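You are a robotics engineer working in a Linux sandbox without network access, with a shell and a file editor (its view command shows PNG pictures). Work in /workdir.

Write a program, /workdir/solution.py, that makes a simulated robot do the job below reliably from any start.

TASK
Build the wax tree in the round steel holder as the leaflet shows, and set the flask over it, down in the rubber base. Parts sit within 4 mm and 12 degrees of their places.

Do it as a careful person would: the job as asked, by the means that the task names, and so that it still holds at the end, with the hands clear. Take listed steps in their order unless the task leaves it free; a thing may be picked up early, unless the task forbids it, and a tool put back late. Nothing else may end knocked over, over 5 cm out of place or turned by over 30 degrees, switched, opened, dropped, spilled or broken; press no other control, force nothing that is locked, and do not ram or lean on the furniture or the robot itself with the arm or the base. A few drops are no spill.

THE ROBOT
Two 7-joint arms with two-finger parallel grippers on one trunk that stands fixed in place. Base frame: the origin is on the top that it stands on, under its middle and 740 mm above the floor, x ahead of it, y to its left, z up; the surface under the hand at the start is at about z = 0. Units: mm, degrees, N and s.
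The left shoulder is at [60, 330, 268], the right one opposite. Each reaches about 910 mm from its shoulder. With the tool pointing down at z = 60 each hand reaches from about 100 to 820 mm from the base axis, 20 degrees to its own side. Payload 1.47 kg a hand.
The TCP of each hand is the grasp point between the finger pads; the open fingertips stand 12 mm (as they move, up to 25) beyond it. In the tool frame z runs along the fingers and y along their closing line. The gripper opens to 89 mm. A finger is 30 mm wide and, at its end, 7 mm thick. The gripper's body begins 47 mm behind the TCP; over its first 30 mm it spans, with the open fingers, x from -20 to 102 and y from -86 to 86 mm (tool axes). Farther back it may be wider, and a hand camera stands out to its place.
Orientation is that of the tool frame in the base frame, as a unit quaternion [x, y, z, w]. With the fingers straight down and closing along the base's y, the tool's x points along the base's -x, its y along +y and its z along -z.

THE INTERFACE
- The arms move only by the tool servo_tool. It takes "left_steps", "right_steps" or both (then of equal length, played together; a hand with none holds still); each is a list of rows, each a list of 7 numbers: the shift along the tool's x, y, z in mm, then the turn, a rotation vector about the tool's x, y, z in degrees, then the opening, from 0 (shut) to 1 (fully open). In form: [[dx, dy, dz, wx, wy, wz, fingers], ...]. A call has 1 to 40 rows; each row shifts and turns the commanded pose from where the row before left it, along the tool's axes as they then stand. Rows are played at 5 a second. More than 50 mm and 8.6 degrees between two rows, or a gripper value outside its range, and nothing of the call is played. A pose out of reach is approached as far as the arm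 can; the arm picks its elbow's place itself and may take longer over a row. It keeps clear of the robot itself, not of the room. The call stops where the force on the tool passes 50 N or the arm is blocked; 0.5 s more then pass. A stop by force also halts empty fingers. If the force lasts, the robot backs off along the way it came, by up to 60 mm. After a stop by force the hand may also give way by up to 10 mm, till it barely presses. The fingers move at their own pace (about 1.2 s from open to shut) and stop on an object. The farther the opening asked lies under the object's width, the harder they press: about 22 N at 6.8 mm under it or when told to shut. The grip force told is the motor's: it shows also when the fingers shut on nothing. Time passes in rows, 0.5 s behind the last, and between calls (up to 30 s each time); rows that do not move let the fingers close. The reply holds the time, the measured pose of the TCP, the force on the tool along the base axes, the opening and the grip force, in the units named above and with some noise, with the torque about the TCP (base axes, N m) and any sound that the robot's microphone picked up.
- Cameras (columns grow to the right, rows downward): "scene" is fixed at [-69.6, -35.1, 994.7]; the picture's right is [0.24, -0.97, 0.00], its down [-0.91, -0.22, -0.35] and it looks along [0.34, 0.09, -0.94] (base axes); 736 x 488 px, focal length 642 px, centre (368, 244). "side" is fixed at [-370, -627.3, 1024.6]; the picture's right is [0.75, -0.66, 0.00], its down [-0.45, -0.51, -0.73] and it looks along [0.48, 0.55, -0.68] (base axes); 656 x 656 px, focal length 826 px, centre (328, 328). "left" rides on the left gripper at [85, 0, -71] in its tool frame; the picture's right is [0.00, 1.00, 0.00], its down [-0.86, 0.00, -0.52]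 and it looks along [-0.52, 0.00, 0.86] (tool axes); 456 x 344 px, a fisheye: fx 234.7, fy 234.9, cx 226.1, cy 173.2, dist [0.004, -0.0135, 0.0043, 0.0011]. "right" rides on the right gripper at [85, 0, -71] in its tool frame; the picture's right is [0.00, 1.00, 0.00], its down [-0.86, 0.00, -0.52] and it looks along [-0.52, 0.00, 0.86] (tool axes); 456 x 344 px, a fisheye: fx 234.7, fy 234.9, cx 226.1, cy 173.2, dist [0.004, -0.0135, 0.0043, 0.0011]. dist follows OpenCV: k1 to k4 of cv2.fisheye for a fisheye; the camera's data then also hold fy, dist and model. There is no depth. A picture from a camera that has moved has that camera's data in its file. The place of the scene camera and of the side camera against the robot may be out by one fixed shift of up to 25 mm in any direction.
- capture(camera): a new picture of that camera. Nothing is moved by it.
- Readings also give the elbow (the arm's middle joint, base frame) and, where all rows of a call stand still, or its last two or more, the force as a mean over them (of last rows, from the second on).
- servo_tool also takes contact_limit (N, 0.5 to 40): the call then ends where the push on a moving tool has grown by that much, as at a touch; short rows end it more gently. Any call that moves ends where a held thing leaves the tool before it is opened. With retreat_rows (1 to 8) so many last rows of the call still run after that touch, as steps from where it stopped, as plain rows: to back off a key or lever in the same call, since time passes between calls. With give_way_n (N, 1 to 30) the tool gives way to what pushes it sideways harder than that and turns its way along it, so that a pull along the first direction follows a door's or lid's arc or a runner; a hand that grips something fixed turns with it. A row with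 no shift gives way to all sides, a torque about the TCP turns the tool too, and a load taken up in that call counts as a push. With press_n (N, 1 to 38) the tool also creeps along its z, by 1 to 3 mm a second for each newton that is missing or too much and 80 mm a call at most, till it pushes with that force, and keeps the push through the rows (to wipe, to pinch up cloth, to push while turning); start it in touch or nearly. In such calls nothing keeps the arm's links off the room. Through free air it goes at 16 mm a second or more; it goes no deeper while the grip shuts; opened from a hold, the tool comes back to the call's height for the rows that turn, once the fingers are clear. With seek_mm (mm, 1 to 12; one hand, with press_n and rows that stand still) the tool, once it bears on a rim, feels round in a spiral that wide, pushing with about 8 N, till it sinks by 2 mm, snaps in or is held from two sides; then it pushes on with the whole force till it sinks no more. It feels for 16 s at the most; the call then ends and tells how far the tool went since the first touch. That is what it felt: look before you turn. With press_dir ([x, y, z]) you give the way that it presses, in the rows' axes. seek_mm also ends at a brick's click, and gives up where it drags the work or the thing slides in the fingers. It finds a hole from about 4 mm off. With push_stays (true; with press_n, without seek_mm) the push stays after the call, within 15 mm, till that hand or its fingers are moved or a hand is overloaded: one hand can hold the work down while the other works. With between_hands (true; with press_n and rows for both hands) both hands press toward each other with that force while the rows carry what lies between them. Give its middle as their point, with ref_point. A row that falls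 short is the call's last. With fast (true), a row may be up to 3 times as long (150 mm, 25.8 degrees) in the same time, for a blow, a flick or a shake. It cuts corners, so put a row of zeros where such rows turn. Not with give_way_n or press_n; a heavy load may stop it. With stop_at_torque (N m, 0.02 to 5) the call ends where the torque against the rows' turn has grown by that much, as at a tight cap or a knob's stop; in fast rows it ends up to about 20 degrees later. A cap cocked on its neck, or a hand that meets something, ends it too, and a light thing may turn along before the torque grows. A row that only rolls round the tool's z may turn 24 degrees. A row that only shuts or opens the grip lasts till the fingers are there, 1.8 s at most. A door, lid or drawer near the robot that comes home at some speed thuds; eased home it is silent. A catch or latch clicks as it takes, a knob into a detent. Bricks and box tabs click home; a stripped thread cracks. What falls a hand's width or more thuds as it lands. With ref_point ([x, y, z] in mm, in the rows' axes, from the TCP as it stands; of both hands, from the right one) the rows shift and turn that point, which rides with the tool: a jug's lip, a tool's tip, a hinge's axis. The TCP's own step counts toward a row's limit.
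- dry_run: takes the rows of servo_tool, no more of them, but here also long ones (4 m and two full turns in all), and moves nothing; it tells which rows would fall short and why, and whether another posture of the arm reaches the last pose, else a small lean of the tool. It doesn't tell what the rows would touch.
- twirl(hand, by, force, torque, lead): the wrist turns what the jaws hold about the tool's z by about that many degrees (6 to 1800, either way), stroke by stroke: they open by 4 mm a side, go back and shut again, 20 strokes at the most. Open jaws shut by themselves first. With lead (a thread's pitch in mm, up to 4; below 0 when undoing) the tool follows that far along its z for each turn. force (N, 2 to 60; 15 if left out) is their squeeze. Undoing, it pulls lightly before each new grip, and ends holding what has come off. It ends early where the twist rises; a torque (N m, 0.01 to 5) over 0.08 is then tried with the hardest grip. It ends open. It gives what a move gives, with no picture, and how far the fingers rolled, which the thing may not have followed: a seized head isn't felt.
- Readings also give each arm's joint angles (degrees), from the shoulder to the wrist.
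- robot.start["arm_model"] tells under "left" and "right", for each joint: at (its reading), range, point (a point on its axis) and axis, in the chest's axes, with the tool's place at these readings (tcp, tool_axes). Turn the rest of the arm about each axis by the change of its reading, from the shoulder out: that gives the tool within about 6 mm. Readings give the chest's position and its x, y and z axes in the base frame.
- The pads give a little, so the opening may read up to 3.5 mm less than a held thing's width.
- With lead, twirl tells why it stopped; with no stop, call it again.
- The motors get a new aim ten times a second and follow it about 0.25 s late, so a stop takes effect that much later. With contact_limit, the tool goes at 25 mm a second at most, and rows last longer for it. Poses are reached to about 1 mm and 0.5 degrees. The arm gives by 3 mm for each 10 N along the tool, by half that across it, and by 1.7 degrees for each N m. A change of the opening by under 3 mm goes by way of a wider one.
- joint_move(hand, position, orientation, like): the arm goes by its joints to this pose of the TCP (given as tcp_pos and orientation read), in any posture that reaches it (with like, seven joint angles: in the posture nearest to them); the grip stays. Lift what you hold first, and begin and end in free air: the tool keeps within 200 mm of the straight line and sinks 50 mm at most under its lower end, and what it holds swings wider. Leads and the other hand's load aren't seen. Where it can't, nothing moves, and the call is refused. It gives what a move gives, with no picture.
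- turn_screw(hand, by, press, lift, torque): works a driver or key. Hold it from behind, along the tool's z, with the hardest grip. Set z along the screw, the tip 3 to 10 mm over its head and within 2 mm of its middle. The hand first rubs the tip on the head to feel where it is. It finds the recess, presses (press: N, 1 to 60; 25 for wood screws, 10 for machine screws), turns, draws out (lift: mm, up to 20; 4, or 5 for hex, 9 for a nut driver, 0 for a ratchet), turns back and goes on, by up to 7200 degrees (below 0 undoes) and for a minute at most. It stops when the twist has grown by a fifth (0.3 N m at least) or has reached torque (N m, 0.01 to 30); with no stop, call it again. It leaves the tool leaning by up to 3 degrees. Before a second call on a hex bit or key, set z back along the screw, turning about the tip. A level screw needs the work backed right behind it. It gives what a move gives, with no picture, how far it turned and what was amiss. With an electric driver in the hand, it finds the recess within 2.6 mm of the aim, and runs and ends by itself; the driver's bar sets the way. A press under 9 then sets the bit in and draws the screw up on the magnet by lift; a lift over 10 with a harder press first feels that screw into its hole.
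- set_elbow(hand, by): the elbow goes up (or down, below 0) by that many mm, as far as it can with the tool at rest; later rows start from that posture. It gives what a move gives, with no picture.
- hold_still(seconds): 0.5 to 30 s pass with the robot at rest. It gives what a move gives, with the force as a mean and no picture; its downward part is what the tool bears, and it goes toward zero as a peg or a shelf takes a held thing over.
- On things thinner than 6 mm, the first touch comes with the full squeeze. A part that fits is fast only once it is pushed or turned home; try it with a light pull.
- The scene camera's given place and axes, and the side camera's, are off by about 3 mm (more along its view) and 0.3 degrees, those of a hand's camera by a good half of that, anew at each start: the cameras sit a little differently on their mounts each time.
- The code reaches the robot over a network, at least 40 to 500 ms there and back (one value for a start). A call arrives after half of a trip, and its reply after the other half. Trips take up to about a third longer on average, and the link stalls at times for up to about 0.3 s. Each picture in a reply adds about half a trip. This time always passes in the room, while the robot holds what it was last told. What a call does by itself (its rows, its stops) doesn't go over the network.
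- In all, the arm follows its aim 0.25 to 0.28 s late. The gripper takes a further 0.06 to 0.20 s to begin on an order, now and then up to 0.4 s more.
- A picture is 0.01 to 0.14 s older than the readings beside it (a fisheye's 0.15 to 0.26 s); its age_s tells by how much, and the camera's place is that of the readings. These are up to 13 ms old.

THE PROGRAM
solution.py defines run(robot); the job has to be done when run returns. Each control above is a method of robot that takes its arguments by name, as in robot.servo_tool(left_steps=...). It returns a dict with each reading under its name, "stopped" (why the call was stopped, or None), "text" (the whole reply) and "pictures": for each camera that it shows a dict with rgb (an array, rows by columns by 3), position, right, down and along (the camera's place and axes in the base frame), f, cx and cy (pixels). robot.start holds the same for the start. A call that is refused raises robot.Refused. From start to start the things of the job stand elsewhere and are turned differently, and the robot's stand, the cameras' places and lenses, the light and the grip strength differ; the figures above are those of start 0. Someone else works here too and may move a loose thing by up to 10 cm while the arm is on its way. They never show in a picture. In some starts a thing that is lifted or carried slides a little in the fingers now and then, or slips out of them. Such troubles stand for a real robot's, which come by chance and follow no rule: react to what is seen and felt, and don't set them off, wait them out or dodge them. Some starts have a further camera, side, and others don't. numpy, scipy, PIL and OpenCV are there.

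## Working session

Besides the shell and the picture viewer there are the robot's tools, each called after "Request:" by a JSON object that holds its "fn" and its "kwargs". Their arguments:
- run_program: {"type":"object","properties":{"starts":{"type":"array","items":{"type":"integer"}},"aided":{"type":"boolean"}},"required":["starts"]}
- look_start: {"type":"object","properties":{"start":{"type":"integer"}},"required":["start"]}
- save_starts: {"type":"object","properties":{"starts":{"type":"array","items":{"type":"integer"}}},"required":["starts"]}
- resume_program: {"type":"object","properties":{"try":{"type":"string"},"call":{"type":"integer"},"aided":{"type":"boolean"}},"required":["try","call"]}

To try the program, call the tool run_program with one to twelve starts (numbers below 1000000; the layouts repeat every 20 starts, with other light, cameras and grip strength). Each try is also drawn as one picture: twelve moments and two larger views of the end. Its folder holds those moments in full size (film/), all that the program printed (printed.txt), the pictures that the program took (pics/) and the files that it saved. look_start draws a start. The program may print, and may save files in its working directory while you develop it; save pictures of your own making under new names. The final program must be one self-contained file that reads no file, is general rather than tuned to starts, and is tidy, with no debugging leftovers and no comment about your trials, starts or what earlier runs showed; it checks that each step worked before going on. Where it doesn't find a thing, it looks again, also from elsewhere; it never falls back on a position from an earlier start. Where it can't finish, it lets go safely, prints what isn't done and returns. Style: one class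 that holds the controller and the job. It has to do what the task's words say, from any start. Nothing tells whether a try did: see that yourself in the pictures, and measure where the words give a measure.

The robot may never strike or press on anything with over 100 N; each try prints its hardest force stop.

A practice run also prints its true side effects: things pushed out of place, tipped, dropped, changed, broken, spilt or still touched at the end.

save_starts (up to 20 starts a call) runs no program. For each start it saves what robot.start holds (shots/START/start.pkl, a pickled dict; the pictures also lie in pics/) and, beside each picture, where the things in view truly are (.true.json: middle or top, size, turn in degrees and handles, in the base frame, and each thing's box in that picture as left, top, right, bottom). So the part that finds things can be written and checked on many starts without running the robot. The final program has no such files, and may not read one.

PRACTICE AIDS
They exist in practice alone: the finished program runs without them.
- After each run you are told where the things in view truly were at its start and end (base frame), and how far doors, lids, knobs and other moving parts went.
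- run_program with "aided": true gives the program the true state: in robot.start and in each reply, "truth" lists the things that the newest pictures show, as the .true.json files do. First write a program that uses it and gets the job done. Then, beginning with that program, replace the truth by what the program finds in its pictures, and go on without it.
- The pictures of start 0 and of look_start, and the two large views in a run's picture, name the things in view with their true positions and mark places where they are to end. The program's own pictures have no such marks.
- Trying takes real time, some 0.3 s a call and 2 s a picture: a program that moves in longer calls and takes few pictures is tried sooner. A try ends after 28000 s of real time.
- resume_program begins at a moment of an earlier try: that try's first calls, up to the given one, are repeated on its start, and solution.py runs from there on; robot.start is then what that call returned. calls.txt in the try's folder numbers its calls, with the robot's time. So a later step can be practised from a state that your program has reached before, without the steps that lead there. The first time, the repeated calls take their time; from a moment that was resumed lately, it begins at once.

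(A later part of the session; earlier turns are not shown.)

```bash
cd /workdir; cat src/3_vision.py src/4_motion.py
```

```text
# ---------------------------------------------------------------- pictures

# The colours of the things as ratios to the colour of the mat.
COLOURS = {"red": (1.05, 0.35, 0.37), "purple": (0.76, 0.45, 0.95), "blue": (0.41, 0.72, 1.08),
           "olive": (0.56, 0.49, 0.37), "black": (0.43, 0.35, 0.41), "wood": (1.4, 0.95, 0.78)}
# Places of the cameras for an overview of the mat, with the hand's yaw and tilt.
STATIONS = {"right": [(370, -20, 330, 180, -10), (440, -70, 270, 180, -15), (440, -260, 270, 150, -15),
                      (290, -270, 270, 180, 0), (230, -130, 270, 180, 5)],
            "left": [(230, 110, 270, 180, 5), (300, 300, 270, 180, 5), (340, 400, 270, -140, -10),
                     (440, 320, 270, -170, -15), (440, 120, 270, 180, -15), (400, 200, 400, -150, -10)]}


def given_camera(picture):
    u, _, vt = np.linalg.svd(np.array([picture["right"], picture["down"], picture["along"]]).T)
    return pose(u @ vt, picture["position"])


def make_view(picture, hand, camera, screens):
    """A picture with its camera; screens are the poses and boxes of the hands that may hide things."""
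    rgb = np.asarray(picture["rgb"], np.float32)
    smooth = cv2.GaussianBlur(rgb, (0, 0), 2)[::4, ::4].reshape(-1, 3)
    smooth = smooth[smooth.min(1) > 25]
    green = smooth[:, 1] ** 2 / (smooth[:, 0] * smooth[:, 2])
    mat = np.median(smooth[green > np.percentile(green, 80)], axis=0)
    return SimpleNamespace(
        hand=hand, screens=screens, camera=camera, maps={}, open=None,
        focal=np.array([picture["f"], picture["fy"]]), dist=tuple(picture["dist"]),
        centre=np.array([picture["cx"], picture["cy"]]), colour=(rgb / mat).astype(np.float32))


def seen_from(view, T):
    """The same view in the frame to which T leads."""
    screens = [(T @ S, boxes) for S, boxes in view.screens]
    return SimpleNamespace(**vars(view) | {"camera": T @ view.camera, "screens": screens})


def behind(view, T, boxes):
    """The same view without what these boxes hide."""
    return SimpleNamespace(**vars(view) | {"screens": [*view.screens, (T, boxes)], "open": None})


def stretch(view, t):
    (k1, k2, k3, k4), s = view.dist, t * t
    return 1 + s * (k1 + s * (k2 + s * (k3 + s * k4)))


def project(view, points):
    P = (points - view.camera[:3, 3]) @ view.camera[:3, :3]
    r = np.hypot(P[..., :1], P[..., 1:2]) + 1e-9
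    t = np.minimum(np.arctan2(r, P[..., 2:]), 1.5)
    return view.centre + view.focal * P[..., :2] * (t * stretch(view, t) / r)


def sight_lines(view, pixels):
    xy = (np.asarray(pixels, float) - view.centre) / view.focal
    t = d = norm(xy, axis=-1, keepdims=True) + 1e-9
    for _ in range(5):
        t = d / stretch(view, t)
    return np.concatenate([xy / d * np.sin(t), np.cos(t)], -1) @ view.camera[:3, :3].T


def at_height(view, pixel, z):
    eye, line = view.camera[:3, 3], sight_lines(view, pixel)
    return eye + line * (z - eye[2]) / min(line[2], -0.05)


def sample(image, pixels, how=cv2.INTER_LINEAR):
    pixels = np.asarray(pixels, np.float32)
    return cv2.remap(image, pixels[..., 0], pixels[..., 1], how)


def in_sight(view, points, screens=()):
    """Which points lie inside the picture with no hand before them."""
    pixels = project(view, points)
    seen = ((pixels > 4) & (pixels < np.array(view.colour.shape[1::-1]) - 5)).all(1)
    seen &= norm(pixels - view.centre, axis=1) < 228
    for T, boxes in (*view.screens, *screens):
        eye = (view.camera[:3, 3] - T[:3, 3]) @ T[:3, :3]
        lines = T[:3, :3].T @ (points - view.camera[:3, 3]).T + 1e-9
        low, high = (boxes - eye).transpose(1, 2, 0)[..., None] / lines[:, None]
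        enter, leave = np.minimum(low, high).max(0), np.maximum(low, high).min(0)
        seen &= ~((enter < leave) & (enter > 0) & (enter < 1)).any(0)
    return seen


def open_area(view):
    """The pixels that show the table rather than a hand."""
    if view.open is None:
        height, width = view.colour.shape[:2]
        pixels = np.stack(np.meshgrid(np.arange(2, width, 4), np.arange(2, height, 4)), -1)
        lines = sight_lines(view, pixels.reshape(-1, 2))
        far = view.camera[:3, 3] + lines * view.camera[2, 3] / np.maximum(-lines[:, 2:], 0.2)
        seen = in_sight(view, far).reshape(pixels.shape[:2]).astype(np.uint8)
        view.open = cv2.resize(cv2.erode(seen, np.ones((3, 3))), (width, height)) > 0
    return view.open


def silhouette(model, pixels, margin):
    """The model's area in four times the picture's fineness, its corner, and the hulls' borders."""
    corner = np.floor(pixels.min(0)) - margin
    width, height = (np.ceil(pixels.max(0)) + margin + 1 - corner).astype(int)
    mask, borders = np.zeros((4 * height, 4 * width), np.uint8), []
    fine = np.round(((pixels - corner) * 4 + 1.5) * 16).astype(np.int32)
    for hull in model.hulls:
        borders.append(hull[cv2.convexHull(fine[hull], returnPoints=False)[:, 0]])
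        cv2.fillConvexPoly(mask, fine[borders[-1]], 1, cv2.LINE_8, 4)
    return mask, corner, borders


def outline(view, model, T):
    """Model points on the visible outline, and the outward direction in the picture at each."""
    pixels = project(view, apply(T, model.points))
    mask, corner, borders = silhouette(model, pixels, 4)
    a = np.concatenate(borders + model.rims)
    b = np.concatenate([np.append(k[1:], k[0]) for k in borders + model.rims])
    sides = pixels[b] - pixels[a]
    lengths = norm(sides, axis=1) + 1e-9
    way = np.concatenate([[0], np.cumsum(lengths)])
    stops = np.arange(0.75, way[-1], 1.5)
    k = np.searchsorted(way, stops) - 1
    share = ((stops - way[k]) / lengths[k])[:, None]
    normals = sides[k, ::-1] * [1, -1] / lengths[k, None]
    outer = np.ones(len(k), bool)
    for out in (0.6, 2):
        probe = (pixels[a[k]] + sides[k] * share + out * normals - corner) * 4 + 2
        outer &= mask[probe[:, 1].astype(int), probe[:, 0].astype(int)] == 0
    outer |= k >= sum(map(len, borders))
    points = (model.points[a[k]] * (1 - share) + model.points[b[k]] * share)[outer]
    seen = in_sight(view, apply(T, points))
    return points[seen], normals[outer][seen]


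def edge_offsets(view, pixels, normals, reach, colour):
    """How far along each normal the picture shows the thing's edge, and how clearly."""
    s = np.arange(-reach - 2, reach + 2.1, 0.5)
    profiles = sample(view.colour, pixels[:, None] + s[:, None] * normals[:, None], cv2.INTER_CUBIC)
    slopes = 2 * gaussian_filter1d(profiles, 1.2, axis=1, order=1)
    if colour in COLOURS:
        contrast = profiles[:, -4:].mean(1) - COLOURS[colour]
        slope = np.einsum("nsc,nc->ns", slopes, contrast) / (norm(contrast, axis=1)[:, None] + 0.15)
    else:
        slope = norm(slopes, axis=2)
    k = (slope * np.exp(-0.5 * (s / reach) ** 2))[:, 4:-4].argmax(1) + 4
    rows = np.arange(len(k))
    for _ in range(2):
        k += (slope[rows, k + 1] > slope[rows, k]).astype(int) - (slope[rows, k - 1] > slope[rows, k])
    before, peak, after = slope[rows, k - 1], slope[rows, k], slope[rows, k + 1]
    bend = np.minimum(before - 2 * peak + after, -1e-6)
    return s[k] + 0.5 * np.clip(0.5 * (before - after) / bend, -1, 1), np.clip(peak / 0.1, 0, 1) ** 2


def edge_equations(view, thing, reach):
    """Linear equations for a shift and turn of the thing and of the camera, from its edges."""
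    model = SHAPES[thing.kind]
    points, normals = outline(view, model, thing.T)
    if len(points) < 12:
        return None
    P = apply(thing.T, points)
    pixels = project(view, P)
    offsets, weights = edge_offsets(view, pixels, normals, reach, model.colour)
    G = ((project(view, P + 0.1 * np.eye(3)[:, None]) - pixels) * normals).sum(2).T / 0.1
    by_thing = np.hstack([G, np.radians(np.cross(P - apply(thing.T, model.middle), G))])
    G, P = G @ view.camera[:3, :3], apply(inv(view.camera), P)
    return by_thing, -np.hstack([G, np.radians(np.cross(P, G))]), offsets, weights


def fit(things, views, slacks, reaches=(3, 2, 1.5, 1.5), cameras=()):
    """Moves the things, each within its slack, so that their outlines meet the pictures' edges.

    The mounts of the named cameras are fitted too; their corrections are returned.
    """
    slack = np.concatenate([*slacks, *[[1.5] * 3 + [0.2] * 3] * len(cameras)])
    moved, mounts = np.zeros(len(slack)), {hand: np.eye(4) for hand in cameras}
    for reach in reaches:
        blocks = []
        for (k, thing), view in itertools.product(enumerate(things), views):
            equations = edge_equations(view, thing, reach)
            if equations:
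                J = np.zeros((len(equations[2]), len(slack) // 6, 6))
                J[:, k] = equations[0]
                if view.hand in cameras:
                    J[:, len(things) + cameras.index(view.hand)] = equations[1]
                blocks.append((J.reshape(len(J), -1), *equations[2:]))
        if not blocks:
            break
        J, offsets, weights = map(np.concatenate, zip(*blocks))
        step = np.zeros(len(slack))
        for _ in range(4):
            w = weights / (1 + ((offsets - J @ step) / (reach / 3)) ** 2) / (reach / 2) ** 2
            step = np.linalg.solve(J.T * w @ J + np.diag(slack ** -2.0),
                                   J.T @ (w * offsets) - moved / slack ** 2)
        moved += step
        steps = step.reshape(-1, 2, 3)
        for thing, (shift, spin) in zip(things, steps):
            middle = apply(thing.T, SHAPES[thing.kind].middle)
            thing.T = pose(turn(spin), middle + shift) @ shifted(thing.T, -middle)
        for hand, (shift, spin) in zip(cameras, steps[len(things):]):
            mounts[hand] = mounts[hand] @ pose(turn(spin), shift)
            for view in views:
                if view.hand == hand:
                    view.camera = view.camera @ pose(turn(spin), shift)
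    return mounts


def agreement(views, thing):
    """The share of the thing's outline that lies on clear edges."""
    found = [e for e in (edge_equations(view, thing, 1.5) for view in views) if e]
    return np.mean([np.mean(e[3] * np.exp(-e[2] ** 2)) for e in found] or [0])


def colour_map(view, colour):
    """For each pixel how far it shows the colour, from 0 to 1."""
    if not view.maps:
        red, green, blue = cv2.split(np.log(cv2.GaussianBlur(view.colour, (0, 0), 0.6) + 0.06))
        yellow = 0.585 * (red - green) - 0.81 * (blue - green)
        pink = 0.81 * (red - green) + 0.585 * (blue - green)
        olive, dark = (cv2.morphologyEx(cv2.GaussianBlur(m, (0, 0), 0.5), cv2.MORPH_TOPHAT,
                                        np.ones((19, 19))) for m in (np.maximum(yellow, -0.02), -blue))
        warm = ((yellow > 0.25) & (pink > 0.12) & (green > -1.5)).astype(np.uint8)
        warm = cv2.dilate(cv2.erode(warm, np.ones((3, 3))), np.ones((9, 9)))
        neutral = (0.2 - abs(yellow)) / 0.08
        tests = {
            "olive": [(olive - 0.025) / 0.07, (dark - 0.05) / 0.2, (0.3 - 0.24 * warm - pink) / 0.06,
                      (green + 2.1) / 0.4],
            "red": [(pink - 0.28) / 0.2, yellow / 0.15, (red + 1.8) / 0.3],
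            "purple": [(pink - 0.28) / 0.2, -yellow / 0.1, (blue + 1.6) / 0.3],
            "blue": [(-yellow - 0.1) / 0.2, (0.3 - pink) / 0.2, (blue + 1.6) / 0.3],
            "wood": [(yellow - 0.15) / 0.1, (pink - 0.03) / 0.08, (0.45 - pink) / 0.1],
            "black": [(pink - 0.03) / 0.1, (-0.2 - green) / 0.2, (0.4 - pink) / 0.1],
            "steel": [np.maximum(pink - 0.1, blue / 3 - 0.15) / 0.08, neutral, (green + 0.6) / 0.3],
            "grey": [pink / 0.06, neutral, (0.2 - green) / 0.3]}
        view.maps = {name: np.clip(np.min(test, axis=0), 0, 1).astype(np.float32)
                     for name, test in tests.items()}
        lit = np.min([(yellow - 0.13) / 0.06, (0.09 - pink) / 0.04, (green + 0.6) / 0.2], axis=0)
        view.maps["olive"] = np.maximum(view.maps["olive"], np.minimum(lit, 1))
    return view.maps[colour]


def find_circles(views, radius, z):
    """The likeliest centres of a level circle of edges."""
    grid = np.stack(np.meshgrid(np.arange(-20.0, 700, 2.5), np.arange(-480.0, 600, 2.5), [z]), -1)[:, :, 0]
    dy, dx = np.mgrid[-30:31, -30:31] * 2.5
    ring = np.exp(-0.5 * ((np.hypot(dx, dy) - radius) / 2.5) ** 2)
    ring, twice = ring / ring.sum(), 2 * np.arctan2(dy, dx)
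    sums = np.zeros((3, *grid.shape[:2]))
    for view in views:
        pixels = project(view, grid)
        image = cv2.GaussianBlur(sample(np.log(view.colour + 0.1), pixels), (0, 0), 0.8)
        valid = sample(open_area(view).astype(np.float32), pixels) > 0.99
        valid &= norm(grid - view.camera[:3, 3], axis=2) < 2.5 * (view.camera[2, 3] - z)
        gy, gx = np.gradient(image, axis=(0, 1))
        xx, xy, yy = (np.einsum("ijc,ijc->ij", a, b) for a, b in ((gx, gx), (gx, gy), (gy, gy)))
        sums += valid * np.array([xx - yy, 2 * xy, xx + yy + 0.003]) / (xx + yy + 0.003)
    votes = cv2.filter2D(sums[0], -1, ring * np.cos(twice)) + cv2.filter2D(sums[1], -1, ring * np.sin(twice))
    votes /= cv2.filter2D(sums[2], -1, ring) + 0.7
    peaks = (votes == cv2.dilate(votes, np.ones((15, 15)))) & (votes > 0.1)
    return grid[peaks][np.argsort(-votes[peaks])[:5]] * [1, 1, 0]


def likeness(view, kind, T, search=1):
    """How well a thing's area and its colour in the picture agree, and the pose where they do best."""
    model = SHAPES[kind]
    mask, corner, _ = silhouette(model, project(view, apply(T, model.points)), 4)
    area = cv2.resize(mask.astype(np.float32), None, fx=0.25, fy=0.25, interpolation=cv2.INTER_AREA)
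    around = cv2.dilate((area > 0.2).astype(np.float32), np.ones((3, 3)), iterations=3)
    area = cv2.GaussianBlur(area, (0, 0), 0.8)
    size = np.array(area.shape[::-1]) + 2 * search
    window = cv2.warpAffine(colour_map(view, model.colour), np.c_[np.eye(2), search - corner], size)
    both = cv2.matchTemplate(window, area, cv2.TM_CCORR)
    score = 2 * both / (cv2.matchTemplate(window ** 2, around, cv2.TM_CCORR) + (area ** 2).sum())
    _, best, _, at = cv2.minMaxLoc(score)
    middle = apply(T, model.middle)
    return best, shifted(T, at_height(view, project(view, middle) + at - search, middle[2]) - middle)


def dark_spot(view, place, reach):
    """The middle of the small hole near a place on a level face, or None."""
    steps = np.arange(-reach - 6, reach + 6.1, 0.25)
    grid = place + np.stack(np.meshgrid(steps, steps, [0]), -1)[:, :, 0]
    image = np.log(sample(view.colour[..., 0], project(view, grid), cv2.INTER_CUBIC) + 0.1)
    depth = (cv2.GaussianBlur(image, (0, 0), 14) - cv2.GaussianBlur(image, (0, 0), 6))[24:-24, 24:-24]
    _, best, _, (column, row) = cv2.minMaxLoc(depth)
    spot = grid[row + 24, column + 24]
    return spot if best > 0.1 and abs(spot - place).max() < reach else None


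def covered(view, things, margin=0):
    """The pixels on which the things appear."""
    mask = np.zeros(view.colour.shape[:2], np.uint8)
    for thing in things:
        model = SHAPES[thing.kind]
        pixels = np.round(project(view, apply(thing.T, model.points))).astype(np.int32)
        for hull in model.hulls:
            cv2.fillConvexPoly(mask, cv2.convexHull(pixels[hull]), 1)
    return cv2.dilate(mask, np.ones((2 * margin + 1,) * 2)) > 0


class Setback(Exception):
    """A step did not work out; the job looks again and tries once more."""


class WaxTreeJob:
    # ------------------------------------------------------------ state and readings

    def __init__(self, robot):
        self.robot = robot
        self.readings = robot.start
        self.aim = {hand: self.tool(hand) for hand in HANDS}
        self.jaws = {hand: min(self.opening(hand), 89) for hand in HANDS}
        self.load, self.trail = {hand: None for hand in HANDS}, {hand: [] for hand in HANDS}
        self.mount = {hand: inv(self.tool(hand)) @ given_camera(robot.start["pictures"][hand])
                      for hand in HANDS}
        self.things, self.tree, self.holes, self.failed = [], {}, [], []
        self.holder, self.floor = np.array([290.0, -20, 0]), 145
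        self.random = np.random.default_rng(0)
        self.furnish(None)

    def tool(self, hand):
        R = Rotation.from_quat(self.readings[hand + "_orientation"]).as_matrix()
        return pose(R, self.readings[hand + "_tcp_pos"])

    def joints(self, hand):
        return np.array(self.readings[hand + "_joint angles"], float)

    def opening(self, hand):
        return self.readings[hand + "_gripper_width"]

    # ------------------------------------------------------------ free room

    def furnish(self, holder):
        """Sets up what stands fixed; until the holder is found, at its nearest possible place."""
        x, y = (225, -85) if holder is None else holder[:2]
        self.walls = np.array([x + 400, y + 555])
        slope = np.linspace(0, 1, 36)[:, None] * [165, 0, 262]
        edge = np.outer(np.arange(y - 760, y + (400 if holder is None else 245), 9.0), Y)
        leaflets = (edge[:, None] + slope).reshape(-1, 3) + (x + 183) * X
        side = 50 if holder is None else y
        neighbour = box_skin((x - 150, side - 560, 0), (x + 190, side - 345, 85), 10)
        mast = [turned_skin([(47, 0), (47, 100)], 6), box_skin((-110, -28, 98), (74, 28, 122), 6),
                turned_skin([(26, 120), (26, 900)], 20)]
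        self.fixed = np.concatenate([leaflets, neighbour, *mast])
        self.survey_room()

    def room_without(self, thing):
        return np.concatenate([self.fixed, *(skin_of(t) for t in self.things if t is not thing)])

    def survey_room(self):
        """Gathers the points that the arms must keep clear of."""
        self.room = self.room_without(None)
        self.tall = cKDTree(self.room[self.room[:, 2] > 48])

    def arm_gaps(self, hand, q, other):
        """The spare room of an arm in each posture, with the other arm in the given one."""
        C = forward(hand, q)[1]
        arm = (LINK > 0) & (LINK < 6)
        room = self.tall.query(C[:, arm], distance_upper_bound=120)[0]
        room = np.minimum(room, C[:, arm, 2] - 45) - RADIUS[arm]
        walls = (self.walls - C[:, LINK > 0, :2]).min(2) - RADIUS[LINK > 0]
        i, j = np.nonzero((LINK - LINK[:, None] > 2) & (LINK[:, None] < 4))
        itself = norm(C[:, i] - C[:, j], axis=2) - RADIUS[i] - RADIUS[j]
        D = forward(OTHER[hand], other)[1][0]
        apart = norm(C[:, 5:, None] - D, axis=3) - RADIUS[5:, None] - RADIUS - 30 * (LINK > 0)
        return np.min([room.min(1) - 8, walls.min(1), itself.min(1), apart.min((1, 2))], axis=0)

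    @staticmethod
    def hand_gaps(T, boxes, points):
        """The spare room of boxes that ride on a tool pose, against points and the table."""
        tips = apply(T, corners(boxes))
        low, high = tips.min((0, 1)) - 25, tips.max((0, 1)) + 25
        near = points[((points > low) & (points < high)).all(1)]
        return np.minimum(box_gaps(boxes, apply(inv(T), near)), tips[..., 2].min(1))

    def postures(self, hand, T, other=PARKED):
        """The free postures for a tool pose and what each costs, the best first."""
        q = inverse(hand, T)
        cost = 0.1 * (np.maximum(0, abs(q - EASY) - EASY_SPAN) ** 2).sum(1)
        cost += abs(q) @ [0.1, 0, 0.2, 0, 0.3, 0, 0] + 0.3 * abs(q - self.joints(hand)).max(1)
        q, cost = q[cost < 400], cost[cost < 400]
        if not len(q):
            return q, cost
        gap = self.arm_gaps(hand, q, other)
        cost += 3 * np.maximum(0, 25 - gap) + 0.3 * max(0, MIRROR[hand][1, 1] * T[1, 3] - 120)
        order = [k for k in np.argsort(cost) if gap[k] > 0]
        return q[order], cost[order]

    @staticmethod
    def posture_near(hand, T, like):
        q = inverse(hand, T, spare=2)
        if len(q):
            best = q[norm(q - like, axis=1).argmin()]
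            return best if abs(best - like).max() < 45 else None
        return None

    # ------------------------------------------------------------ long moves

    def carried_boxes(self, hand):
        boxes, load = hand_boxes(self.opening(hand)), self.load[hand]
        if load is None:
            return boxes
        return np.concatenate([boxes, bounds(skin_of(load))])

    def leg_gaps(self, hand, q):
        """In turn, for each posture: the spare room above the floor height, for the arm, for the hand."""
        boxes, tools = self.carried_boxes(hand), forward(hand, q)[0]
        yield (tools[:, 2, :3] @ corners(boxes).reshape(-1, 3).T).min(1) + tools[:, 2, 3] - self.floor
        yield self.arm_gaps(hand, q, self.joints(OTHER[hand]))
        yield np.array([self.hand_gaps(T, boxes, self.room).min() - 20 for T in tools])

    def leg_is_free(self, hand, a, b):
        """Whether the straight way between two postures has room; less is asked close to its ends."""
        C = forward(hand, np.linspace(a, b, 9))[1]
        length = norm(np.diff(C, axis=0), axis=2).max(1).sum()
        way = np.linspace(0, length / 10, int(length / 18) + 3) - 2
        return all((gaps >= np.minimum(0, np.minimum(gaps[0] + way, gaps[-1] + way[::-1]))).all()
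                   for gaps in self.leg_gaps(hand, np.linspace(a, b, len(way))))

    def connect(self, hand, nodes):
        """The shortest free way from the first to the second posture, by way of the others, or None."""
        steps = abs(nodes[:, None] - nodes)
        cost, checked = steps.max(2) + 0.2 * steps.sum(2) + 45, set()
        while len(checked) < 90:
            before = dijkstra(cost, indices=1, return_predecessors=True)[1]
            if before[0] < 0:
                break
            path = [0]
            while path[-1] != 1:
                path.append(before[path[-1]])
            for a, b in set(zip(path, path[1:])) - checked:
                checked.add((a, b))
                if not self.leg_is_free(hand, nodes[a], nodes[b]):
                    cost[a, b] = cost[b, a] = np.inf
                    break
            else:
                return list(nodes[path[1:]])
        return None

    def route(self, hand, goal):
        """Postures that lead freely from the present one to the goal, or None."""
        start = self.joints(hand)
        if self.leg_is_free(hand, start, goal):
            return [goal]
        seeds = [start, goal, PARKED, *self.trail[hand][-4:]]
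        for q in (start, goal, (start + goal) / 2):
            for lift in (45, 60, 70, 80):
                q = self.posture_near(hand, shifted(forward(hand, q)[0][0], lift * Z), q)
                if q is None:
                    break
                seeds.append(q)
        gaps = np.array(list(self.leg_gaps(hand, np.array(seeds))))
        seeds = np.array(seeds)[(gaps.T > np.minimum(0, gaps[:, :2].min(1) - 2)).all(1)]
        for count, spread in ((0, 0), (24, 12), (30, 22), (30, 35), (40, 18), (40, 28)):
            nodes = np.resize(seeds, (count + 1, 7)) + self.random.normal(0, spread, (count + 1, 7))
            nodes = np.clip(nodes, LOW + 5, HIGH - 5)
            way = self.connect(hand, np.vstack([seeds, nodes[np.min(list(self.leg_gaps(hand, nodes)), 0) > 0]]))
            if way:
                return way
        return None

    def follow_route(self, hand, way):
        for q in way:
            self.trail[hand].append(self.joints(hand))
            self.swing(hand, self.joints(hand), q)

    def swing(self, hand, a, b):
        """One leg by the joints, halved until it is near a straight line and the robot accepts it."""
        T = forward(hand, np.linspace(a, b, 13))[0]
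        P = T[:, :3, 3]
        bow = norm(P - np.linspace(P[0], P[-1], 13), axis=1).max()
        if bow < 150 and P[:, 2].min() > min(P[0, 2], P[-1, 2]) - 35:
            with contextlib.suppress(self.robot.Refused):
                self.readings = self.robot.joint_move(
                    hand=hand, position=P[-1].tolist(), like=b.tolist(),
                    orientation=Rotation.from_matrix(T[-1, :3, :3]).as_quat().tolist())
                self.aim[hand] = self.tool(hand) if self.readings["stopped"] else T[-1]
                if self.readings["stopped"]:
                    raise Setback(f"the {hand} arm was stopped on its way")
                return
        if abs(a - b).max() < 12:
            raise Setback(f"the {hand} arm refused a move")
        self.swing(hand, a, (a + b) / 2)
        self.swing(hand, (a + b) / 2, b)

    def travel(self, hand, goal, then=()):
        """Goes to a posture. The other arm makes way for it and for the postures to follow."""
        other = OTHER[hand]
        room = self.arm_gaps(hand, np.array([goal, *then]), self.joints(other)).min()
        way = self.route(hand, goal) if room > 0 or self.is_parked(other) else None
        if way is None and not self.is_parked(other):
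            self.park(other)
            way = self.route(hand, goal)
        if way is None:
            self.failed.append((hand, forward(hand, [goal, *then][-1])[0][0]))
            raise Setback(f"no free way for the {hand} arm")
        self.follow_route(hand, way)

    def is_parked(self, hand):
        return abs(self.joints(hand) - PARKED).max() < 3

    def park(self, hand):
        if not self.is_parked(hand):
            way = self.route(hand, PARKED)
            if way is None:
                raise Setback(f"no free way to park the {hand} arm")
            self.follow_route(hand, way)

    # ------------------------------------------------------------ short moves

    def rows(self, hand, start, T, step):
        spin, shift = turn_vector(start[:3, :3].T @ T[:3, :3]), T[:3, 3] - start[:3, 3]
        n = int(min(36, max(1, np.ceil(norm(shift) / step), np.ceil(norm(spin) / 8))))
        return [[*((start[:3, :3] @ turn(spin * k / n)).T @ shift / n).tolist(),
                 *(spin / n).tolist(), float(self.jaws[hand] / 89)] for k in range(n)]

    def slide(self, hand, T, step=20, still=0, **options):
        """A straight move; tells whether it was stopped on the way."""
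        rows = self.rows(hand, self.aim[hand], T, step)
        rows += [[0] * 6 + rows[-1][6:]] * still
        self.readings = self.robot.servo_tool(**{hand + "_steps": rows}, **options)
        stopped = bool(self.readings["stopped"])
        astray = norm(self.tool(hand)[:3, 3] - T[:3, 3]) > 3
        self.aim[hand] = self.tool(hand) if stopped or astray else T
        return stopped

    def steer(self, hand, T, point):
        """A careful straight move, corrected for where a point of the tool frame has come to be."""
        if self.slide(hand, T, step=10, contact_limit=4):
            return True
        for _ in range(3):
            error = apply(T, point) - apply(self.tool(hand), point)
            if norm(error[:2]) > 0.6:
                self.slide(hand, shifted(self.aim[hand], error * [0.5, 0.5, 0]))
        return False

    def set_jaws(self, hand, opening, still=1):
        self.jaws[hand] = float(np.clip(opening, 0, 89))
        self.slide(hand, self.aim[hand], still=still)
```

```bash
cd /workdir; cat src/5_stock.py src/6_look.py
```

```text
    # ------------------------------------------------------------ finding the things

    def all_of(self, kind):
        return [thing for thing in self.things if thing.kind == kind]

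    def forget(self, thing):
        self.things = [other for other in self.things if other is not thing]

    def on_table(self, place):
        """Whether a place belongs to this job, rather than to the leaflet or the job next door."""
        x, y = place[:2] - self.holder[:2]
        robot = min(norm(place[:2] - foot) - radius for *foot, radius in FOOTPRINTS)
        return robot > 0 and -345 < y < 560 and -50 < place[0] and x < (185 if y < 245 else 400)

    def ground(self, kind, place):
        """The height of what a thing at this place stands on."""
        for thing in self.things:
            x, y, _ = apply(inv(thing.T), place)
            if thing.kind in ("rack", "block") and kind not in ROUND and kind != "rack":
                if (np.abs([x, y]) < SHAPES[thing.kind].points.max(0)[:2]).all():
                    return 14.2
            elif thing.kind == "base" and kind not in ROUND and np.hypot(x, y) < 50:
                return thing.T[2, 3] + 5
        return 4 if kind != "holder" and norm(place[:2] - self.holder[:2]) < 55 else 0

    def resting(self, kind, R, place):
        """The pose of a thing that rests in this attitude with its middle over the place."""
        model, ground = SHAPES[kind], self.ground(kind, place)
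        in_hole = kind in RINGS and R[2, 2] > 0.9 and ground > 10
        height = (IN_RACK if in_hole else ground) - (model.points @ R[2]).min()
        return pose(R, [*(place - R @ model.middle)[:2], height])

    def sightings(self, thing, views):
        """The nearest few views that show the thing unhidden."""
        model = SHAPES[thing.kind]
        points, middle = apply(thing.T, model.skin[::len(model.skin) // 40]), middle_of(thing)
        share, reach = (0.55, 520) if model.size > 50 else (0.85, 400)
        flasks = [(flask.T, np.array([[(-47, -47, 0), (47, 47, 130)]]))
                  for flask in self.all_of("flask") if thing.kind != "flask"]
        ranked = [(norm(view.camera[:3, 3] - middle), in_sight(view, points, flasks).mean(), view)
                  for view in views]
        ranked = sorted((r for r in ranked if r[0] < reach and r[1] > share), key=lambda r: r[0] / r[1] ** 2)
        return [view for _, _, view in ranked[:4]]

    def settle(self, thing, views):
        """Fits a thing to the views that show it, and scores how well it agrees with them."""
        views = self.sightings(thing, views)
        if not views:
            return
        if not thing.leans:
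            fit([thing], views, [FLAT], (6, 4, 3, 2, 1.5) if SHAPES[thing.kind].size > 50 else (4, 2.5, 1.5))
        if thing.leans or (thing.T[2, 2] < 0.7 and self.touches(thing)
                           and likeness(views[0], thing.kind, thing.T, 3)[0] > 0.5):
            self.fit_leaning(thing, views[:3] + thing.views)
        thing.score = np.mean([likeness(view, thing.kind, thing.T)[0] for view in views[:3]])

    def touches(self, thing):
        skin = skin_of(thing)
        others = [skin_of(other) for other in self.things if other is not thing
                  and norm(middle_of(other) - middle_of(thing)) < SHAPES[other.kind].size + 30]
        if not others:
            return False
        others = np.concatenate(others)
        others = others[others[:, 2] > skin[:, 2].min() + 2, :2]
        return len(others) > 0 and cKDTree(others).query(skin[:, :2])[0].min() < 1.5

    def fit_leaning(self, thing, views):
        """Fits a part that may rest on another, starting from several attitudes."""
        middle = SHAPES[thing.kind].middle
        starts = [thing.T]
        if not thing.leans:
            starts += [shifted(thing.T @ pose(turn(lean), middle) @ pose(p=-middle), 5 * Z)
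                       for lean in (0 * X, 22 * X, -22 * X, 22 * Z, -22 * Z)]
        trials = [new_thing(thing.kind, likeness(views[0], thing.kind, T, 6)[1]) for T in starts]
        for trial in trials:
            fit([trial], views, [FREE], (3, 2, 1.5, 1.5))
            if len(views) == 1:
                self.drop_along(trial, middle_of(trial) - views[0].camera[:3, 3])
        best = max(trials, key=lambda trial: agreement(views, trial))
        if thing.leans or agreement(views, best) > agreement(views, thing) + 0.03:
            thing.T, thing.leans = best.T, True

    def drop_along(self, thing, line):
        """Moves a thing along a line of sight until its lowest point is on the ground."""
        lowest = min(skin_of(thing), key=lambda point: point[2])
        thing.T = shifted(thing.T, line * (self.ground(thing.kind, lowest) - lowest[2]) / line[2])

    def guess(self, view, pixel, colour, views):
        """The thing that best explains a patch of colour."""
        trials = []
        for kind, model in SHAPES.items():
            if model.colour != colour or kind == "block":
                continue
            in_rack = self.ground(kind, at_height(view, pixel, 33)) > 10
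            stances = [(0, model.period)] * bool(kind != "signet" or in_rack)
            stances += [(LYING[kind], 360 if model.period else 180)] if kind in LYING else []
            for lean, span in stances:
                place = at_height(view, pixel, 5 if lean else model.middle[2] + IN_RACK * (kind in RINGS))
                search = int(min(20, 3 + 80 * model.size / norm(place - view.camera[:3, 3])))
                poses = [self.resting(kind, rz(yaw) @ rx(lean), place) for yaw in np.arange(0, span + 1, 14.4)]
                score, T = max((likeness(view, kind, T, search) for T in poses), key=lambda r: r[0])
                T = self.resting(kind, T[:3, :3], apply(T, model.middle))
                trials.append((score - 0.06 * (lean > 0 and kind != "signet"), kind, T))
        found = []
        for score, kind, T in sorted(trials, key=lambda r: -r[0])[:3]:
            if score > max(0.5, max(r[0] for r in trials) - 0.15):
                found.append(new_thing(kind, likeness(view, kind, T, 4)[1]))
                self.settle(found[-1], views)
        return max(found, key=lambda t: t.score + 0.04 * t.T[2, 2], default=None)

    def admit(self, thing, confirmed):
        """Adds a newly seen thing; where that makes one too many, the least certain one goes."""
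        same_colour = [t for t in self.things if SHAPES[t.kind].colour == SHAPES[thing.kind].colour]
        if not self.on_table(middle_of(thing)) or any(
                norm(middle_of(t) - middle_of(thing)) < 10 for t in same_colour):
            return False
        self.things.append(thing)
        confirmed.append(thing)
        held = sum(load is not None and load.kind == thing.kind for load in self.load.values())
        if len(self.all_of(thing.kind)) + held > COUNTS[thing.kind]:
            def certainty(t):
                distance = norm(middle_of(t) - middle_of(thing))
                return t.score if distance > 140 or any(t is c for c in confirmed) else 0.5 + distance / 4000
            self.forget(min((t for t in self.all_of(thing.kind) if not t.fixed), key=certainty))
        return True

    def find_round(self, kind, views):
        trials = [new_thing(kind, pose(p=place)) for place in find_circles(views, *ROUND[kind])]
        for trial in trials:
            self.settle(trial, views)
        trials = [t for t in trials if t.score > 0.5 and (kind == "holder" or self.on_table(t.T[:3, 3]))]
        if trials:
            self.things.append(max(trials, key=lambda t: t.score + agreement(self.sightings(t, views), t)))

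    def patches(self, view, colour, centre, radius):
        """Patches of a colour that no known thing explains, each with its distance from the camera."""
        known = [t for t in self.things if SHAPES[t.kind].colour == colour
                 or (colour == "olive" and t.kind in ("flask", "runner"))]
        mask = (colour_map(view, colour) > 0.5) & open_area(view) & ~covered(view, known, 3)
        mask = cv2.morphologyEx(mask.astype(np.uint8), cv2.MORPH_CLOSE, np.ones((3, 3)))
        _, _, stats, pixels = cv2.connectedComponentsWithStats(mask)
        for area, pixel in zip(stats[1:, 4], pixels[1:]):
            place = at_height(view, pixel, 12)
            distance = norm(place - view.camera[:3, 3])
            large = area * (distance / view.focal[0]) ** 2 > (4000 if colour == "wood" else 45)
            if large and distance < 430 and self.on_table(place) and norm((place - centre)[:2]) < radius:
                yield distance, pixel

    def take_stock(self, views, centre=np.zeros(3), radius=np.inf):
        """Checks the loose things round a place against the views, and adds those that are new."""
        confirmed = []
        for thing in [t for t in self.things if not t.fixed]:
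            near = norm((middle_of(thing) - centre)[:2]) < radius + SHAPES[thing.kind].size
            if near and self.sightings(thing, views):
                self.settle(thing, views)
                if thing.score < 0.5 and agreement(self.sightings(thing, views), thing) < 0.42:
                    self.forget(thing)
                thing.score = max(thing.score, 0.6)
                confirmed.append(thing)
        for kind in ("flask", "base"):
            if not self.all_of(kind) and not any(t and t.kind == kind for t in self.load.values()):
                self.find_round(kind, views)
        for colour in ("wood", "red", "purple", "blue", "olive"):
            seeds = [(*patch, view) for view in views for patch in self.patches(view, colour, centre, radius)]
            for _, pixel, view in sorted(seeds, key=lambda seed: seed[0]):
                known = [t for t in self.things if SHAPES[t.kind].colour == colour and t.kind != "block"]
                if not any(norm(project(view, middle_of(t)) - pixel) < 9 for t in known):
                    thing = self.guess(view, pixel, colour, views)
                    if thing and thing.score > 0.55:
                        self.admit(thing, confirmed)
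        self.survey_room()
    # ------------------------------------------------------------ looking

    def view(self, hand):
        picture = self.robot.capture(camera=hand)["pictures"][hand]
        screens = [(self.tool(h), hand_boxes(self.opening(h))[:9 if h == hand else None]) for h in HANDS]
        return make_view(picture, hand, self.tool(hand) @ self.mount[hand], screens)

    def look(self, hand):
        self.readings = self.robot.hold_still(seconds=0.5)
        return self.view(hand)

    def aimed(self, hand, point, distance, yaw, tilt, off=20):
        """The tool pose whose camera sees a point at this distance, `off` degrees from the fingers' way."""
        R = tool_axes(yaw, tilt)
        return pose(R, point - R @ (distance * ry(-off) @ Z + self.mount[hand][:3, 3]))

    def viewpoint(self, hand, T):
        """The best posture for a picture and its cost, which is infinite where there is none."""
        if self.hand_gaps(T, hand_boxes(89), self.room).min() > 15:
            for q, cost in zip(*self.postures(hand, T)):
                return q, cost
        return None, np.inf

    def look_from(self, hand, poses):
        """The views from those of the tool poses that the arm can reach."""
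        views = []
        for T in poses:
            q = self.viewpoint(hand, T)[0]
            if q is not None:
                with contextlib.suppress(Setback):
                    self.travel(hand, q)
                    if self.jaws[hand] < 89:
                        self.set_jaws(hand, 89)
                    views.append(self.look(hand))
        return views

    def look_round(self, point, count, distance=180):
        """Views of a point from clearly different sides, by whichever hand gets there more easily."""
        options, views, turned = [], [], self.random.uniform(0, 45)
        for hand, yaw, tilt in itertools.product(HANDS, np.arange(turned, 360, 45), (10, -15)):
            T = self.aimed(hand, point, distance, yaw, tilt)
            cost = self.viewpoint(hand, T)[1] + 40 * self.is_parked(hand) + 40 * (tilt < 0)
            options.append((cost, hand, T))
        for cost, hand, T in sorted(options, key=lambda option: option[0]):
            eye = (T @ self.mount[hand])[:3, 3]
            if cost < np.inf and len(views) < count and all(
                    angle(eye - point, view.camera[:3, 3] - point) > 33 for view in views):
                views += self.look_from(hand, [T])
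        return views

    def overview(self, hand, stations):
        return self.look_from(hand, [self.aimed(hand, np.array(s[:3], float), 0, *s[3:]) for s in stations])

    def find_holder(self):
        views = []
        for hand, stations in itertools.product(("right", "left"), (slice(0, 2), slice(2, 5))):
            views += self.overview(hand, STATIONS[hand][stations])
            self.find_round("holder", views)
            if self.things:
                self.tree["holder"] = holder = self.things[0]
                holder.fixed, self.holder = True, holder.T[:3, 3]
                self.things.append(new_thing("block", pose(p=self.holder + BLOCK_PLACE), fixed=True))
                self.furnish(self.holder)
                return views
        raise Setback("the holder is not to be seen")

    def calibrate(self, views):
        """Corrects the mounts of both cameras from views of the holder and the things near it."""
        holder = self.tree["holder"]
        near = [t for t in self.things if not t.fixed and not t.leans and t.score > 0.7
                and t.kind not in ("flask", "rack") and norm(middle_of(t) - self.holder) < 200]
        for things, reaches in (([holder], (5, 3, 2)), ([holder, *near], (3, 2, 1.5, 1.5))):
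            for hand, change in fit(things, views, [FLAT] * len(things), reaches, HANDS).items():
                self.mount[hand] = self.mount[hand] @ change
        self.holder = holder.T[:3, 3]

    def survey(self):
        """Finds the holder and the parts, and calibrates the hands' cameras on them."""
        self.park("left")
        views = self.find_holder() + self.overview("right", STATIONS["right"][2:])
        views += self.overview("left", STATIONS["left"])
        self.take_stock(views)
        self.floor, close = 60, []
        for hand, side in (("left", -1), ("right", 1)):
            close += self.look_from(hand, [
                self.aimed(hand, self.holder + 5 * Z, 185, side * yaw, tilt, off) for yaw, tilt, off in
                ((-90, -20, 20), (-90, 25, 15), (180, 0, 15), (90, -20, 20), (90, 25, 15))])
        self.calibrate(close)
        self.take_stock(close, self.holder, 130)
        self.search()
        self.find_holes()

    def missing(self):
        held = [load.kind for load in self.load.values() if load]
        return [kind for kind, count in COUNTS.items()
                if kind != "rack" and len(self.all_of(kind)) + held.count(kind) < count]

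    def search(self, *places):
        """Looks for what is missing: round the given places and the holder, then all over the mat."""
        for place in (*places, self.holder + 20 * Z):
            if self.missing():
                self.take_stock(self.look_round(place, 3, 230), place, 250)
        for y, x in itertools.product((20, 200, 380, 500, -160, -300), (420, 260, 110)):
            if self.missing():
                place = np.array([x, y, 0.0])
                self.take_stock(self.look_round(place, 1, 260), place, 250)

    def examine(self, thing):
        """Finds a thing anew from close by, from several sides."""
        place = middle_of(thing)
        views = self.look_round(place, 3, 150 + SHAPES[thing.kind].size * 2)
        self.forget(thing)
        self.take_stock(views, place, 60)
        for other in self.things:
            if norm(middle_of(other) - place) < 40:
                other.views = views

    def find_holes(self):
        """Finds the empty holes of the rack from close by."""
        for rack in self.all_of("rack"):
            views = self.look_round(middle_of(rack), 2, 210)
            self.settle(rack, views)
            rack.fixed, self.holes = True, []
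            others = [thing for thing in self.things if thing is not rack]
            clear = [(view, ~covered(view, others, 6)) for view in views]
            for hole in apply(rack.T, RACK_HOLES):
                spots = [dark_spot(view, hole, 7) for view, mask in clear if in_sight(view, hole[None])[0]
                         and mask[tuple(project(view, hole).astype(int)[::-1])]]
                spots = [spot for spot in spots if spot is not None]
                if spots and np.ptp(spots, axis=0).max() < 2.5:
                    self.holes.append(np.mean(spots, axis=0))

    def unhidden(self, view, part):
        """The view without what the held part and the higher parts of the tree hide of this one."""
        for other in self.tree.values():
            if other.T[2, 3] > part.T[2, 3] + 1 and other.kind != "runner":
                view = behind(view, other.T, bounds(SHAPES[other.kind].points))
        for hand, load in self.load.items():
            if load:
                view = behind(view, self.tool(hand) @ load.T, bounds(SHAPES[load.kind].points))
        return view

    def refit(self, name, view):
        """Follows a part of the tree that has shifted or turned a little."""
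        trial = new_thing(self.tree[name].kind, self.tree[name].T)
        fit([trial], [self.unhidden(view, trial)], [SEATED], (4, 3, 2, 1.5))
        self.follow(name, trial.T)

    def follow(self, name, T):
        """Notes a new pose for a part of the tree and the rings on it."""
        change, self.tree[name].T = T @ inv(self.tree[name].T), T
        for seat in SEATS:
            if seat.on == name and seat.radius and seat.name in self.tree:
                self.tree[seat.name].T = change @ self.tree[seat.name].T
        self.survey_room()

    def lean_of(self, name, view):
        """How far a runner is tipped on its pin."""
        trial = new_thing("runner", self.tree[name].T)
        fit([trial], [self.unhidden(view, trial)], [ROCKING], (5, 4, 3, 2, 1.5))
        return angle(trial.T[:3, 2], Z)

    def gauge(self, hand, views):
        """The pose in the tool frame that the views give the held part; one view keeps its height."""
        load = self.load[hand]
        frame = pose(ry(heading(load.T[[2, 0], 2])))
        views = [seen_from(view, inv(self.tool(hand) @ frame)) for view in views]
        trial = new_thing(load.kind, inv(frame) @ load.T)
        slack = load.hold.slack * np.array([1, 1, 1 if len(views) > 1 else 0.01, 1, 1, 1])
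        fit([trial], views, [slack], (4, 3, 2, 1.5, 1.5))
        load.score = agreement(views, trial)
        return frame @ trial.T

    def show(self, hand):
        """Measures the grip with both cameras."""
        self.park(OTHER[hand])
        self.travel(hand, SHOWN)
        self.check_held(hand)
        self.load[hand].T = self.gauge(hand, [self.look(hand), self.view(OTHER[hand])])
        self.load[hand].unsure = False

    def check_grip(self, hand, view):
        """Makes sure by the hand's own camera that the part has not slid in the fingers."""
        load, eye = self.load[hand], self.mount[hand][:3, 3]
        T, points = self.gauge(hand, [view]), np.outer([0, 1], SHAPES[load.kind].middle)
        slid = max(np.radians(angle(a - eye, b - eye)) * norm(a - eye)
                   for a, b in zip(apply(T, points), apply(load.T, points)))
        self.slid = slid
        if slid > 1.3 and load.kind not in ROUND and load.misses < 2:
            load.unsure, load.misses = True, load.misses + 0.5
            raise Setback(f"the {load.kind} has slid in the fingers")
        if load.hold.slack == BY_SHAFT:
            load.T = T
```

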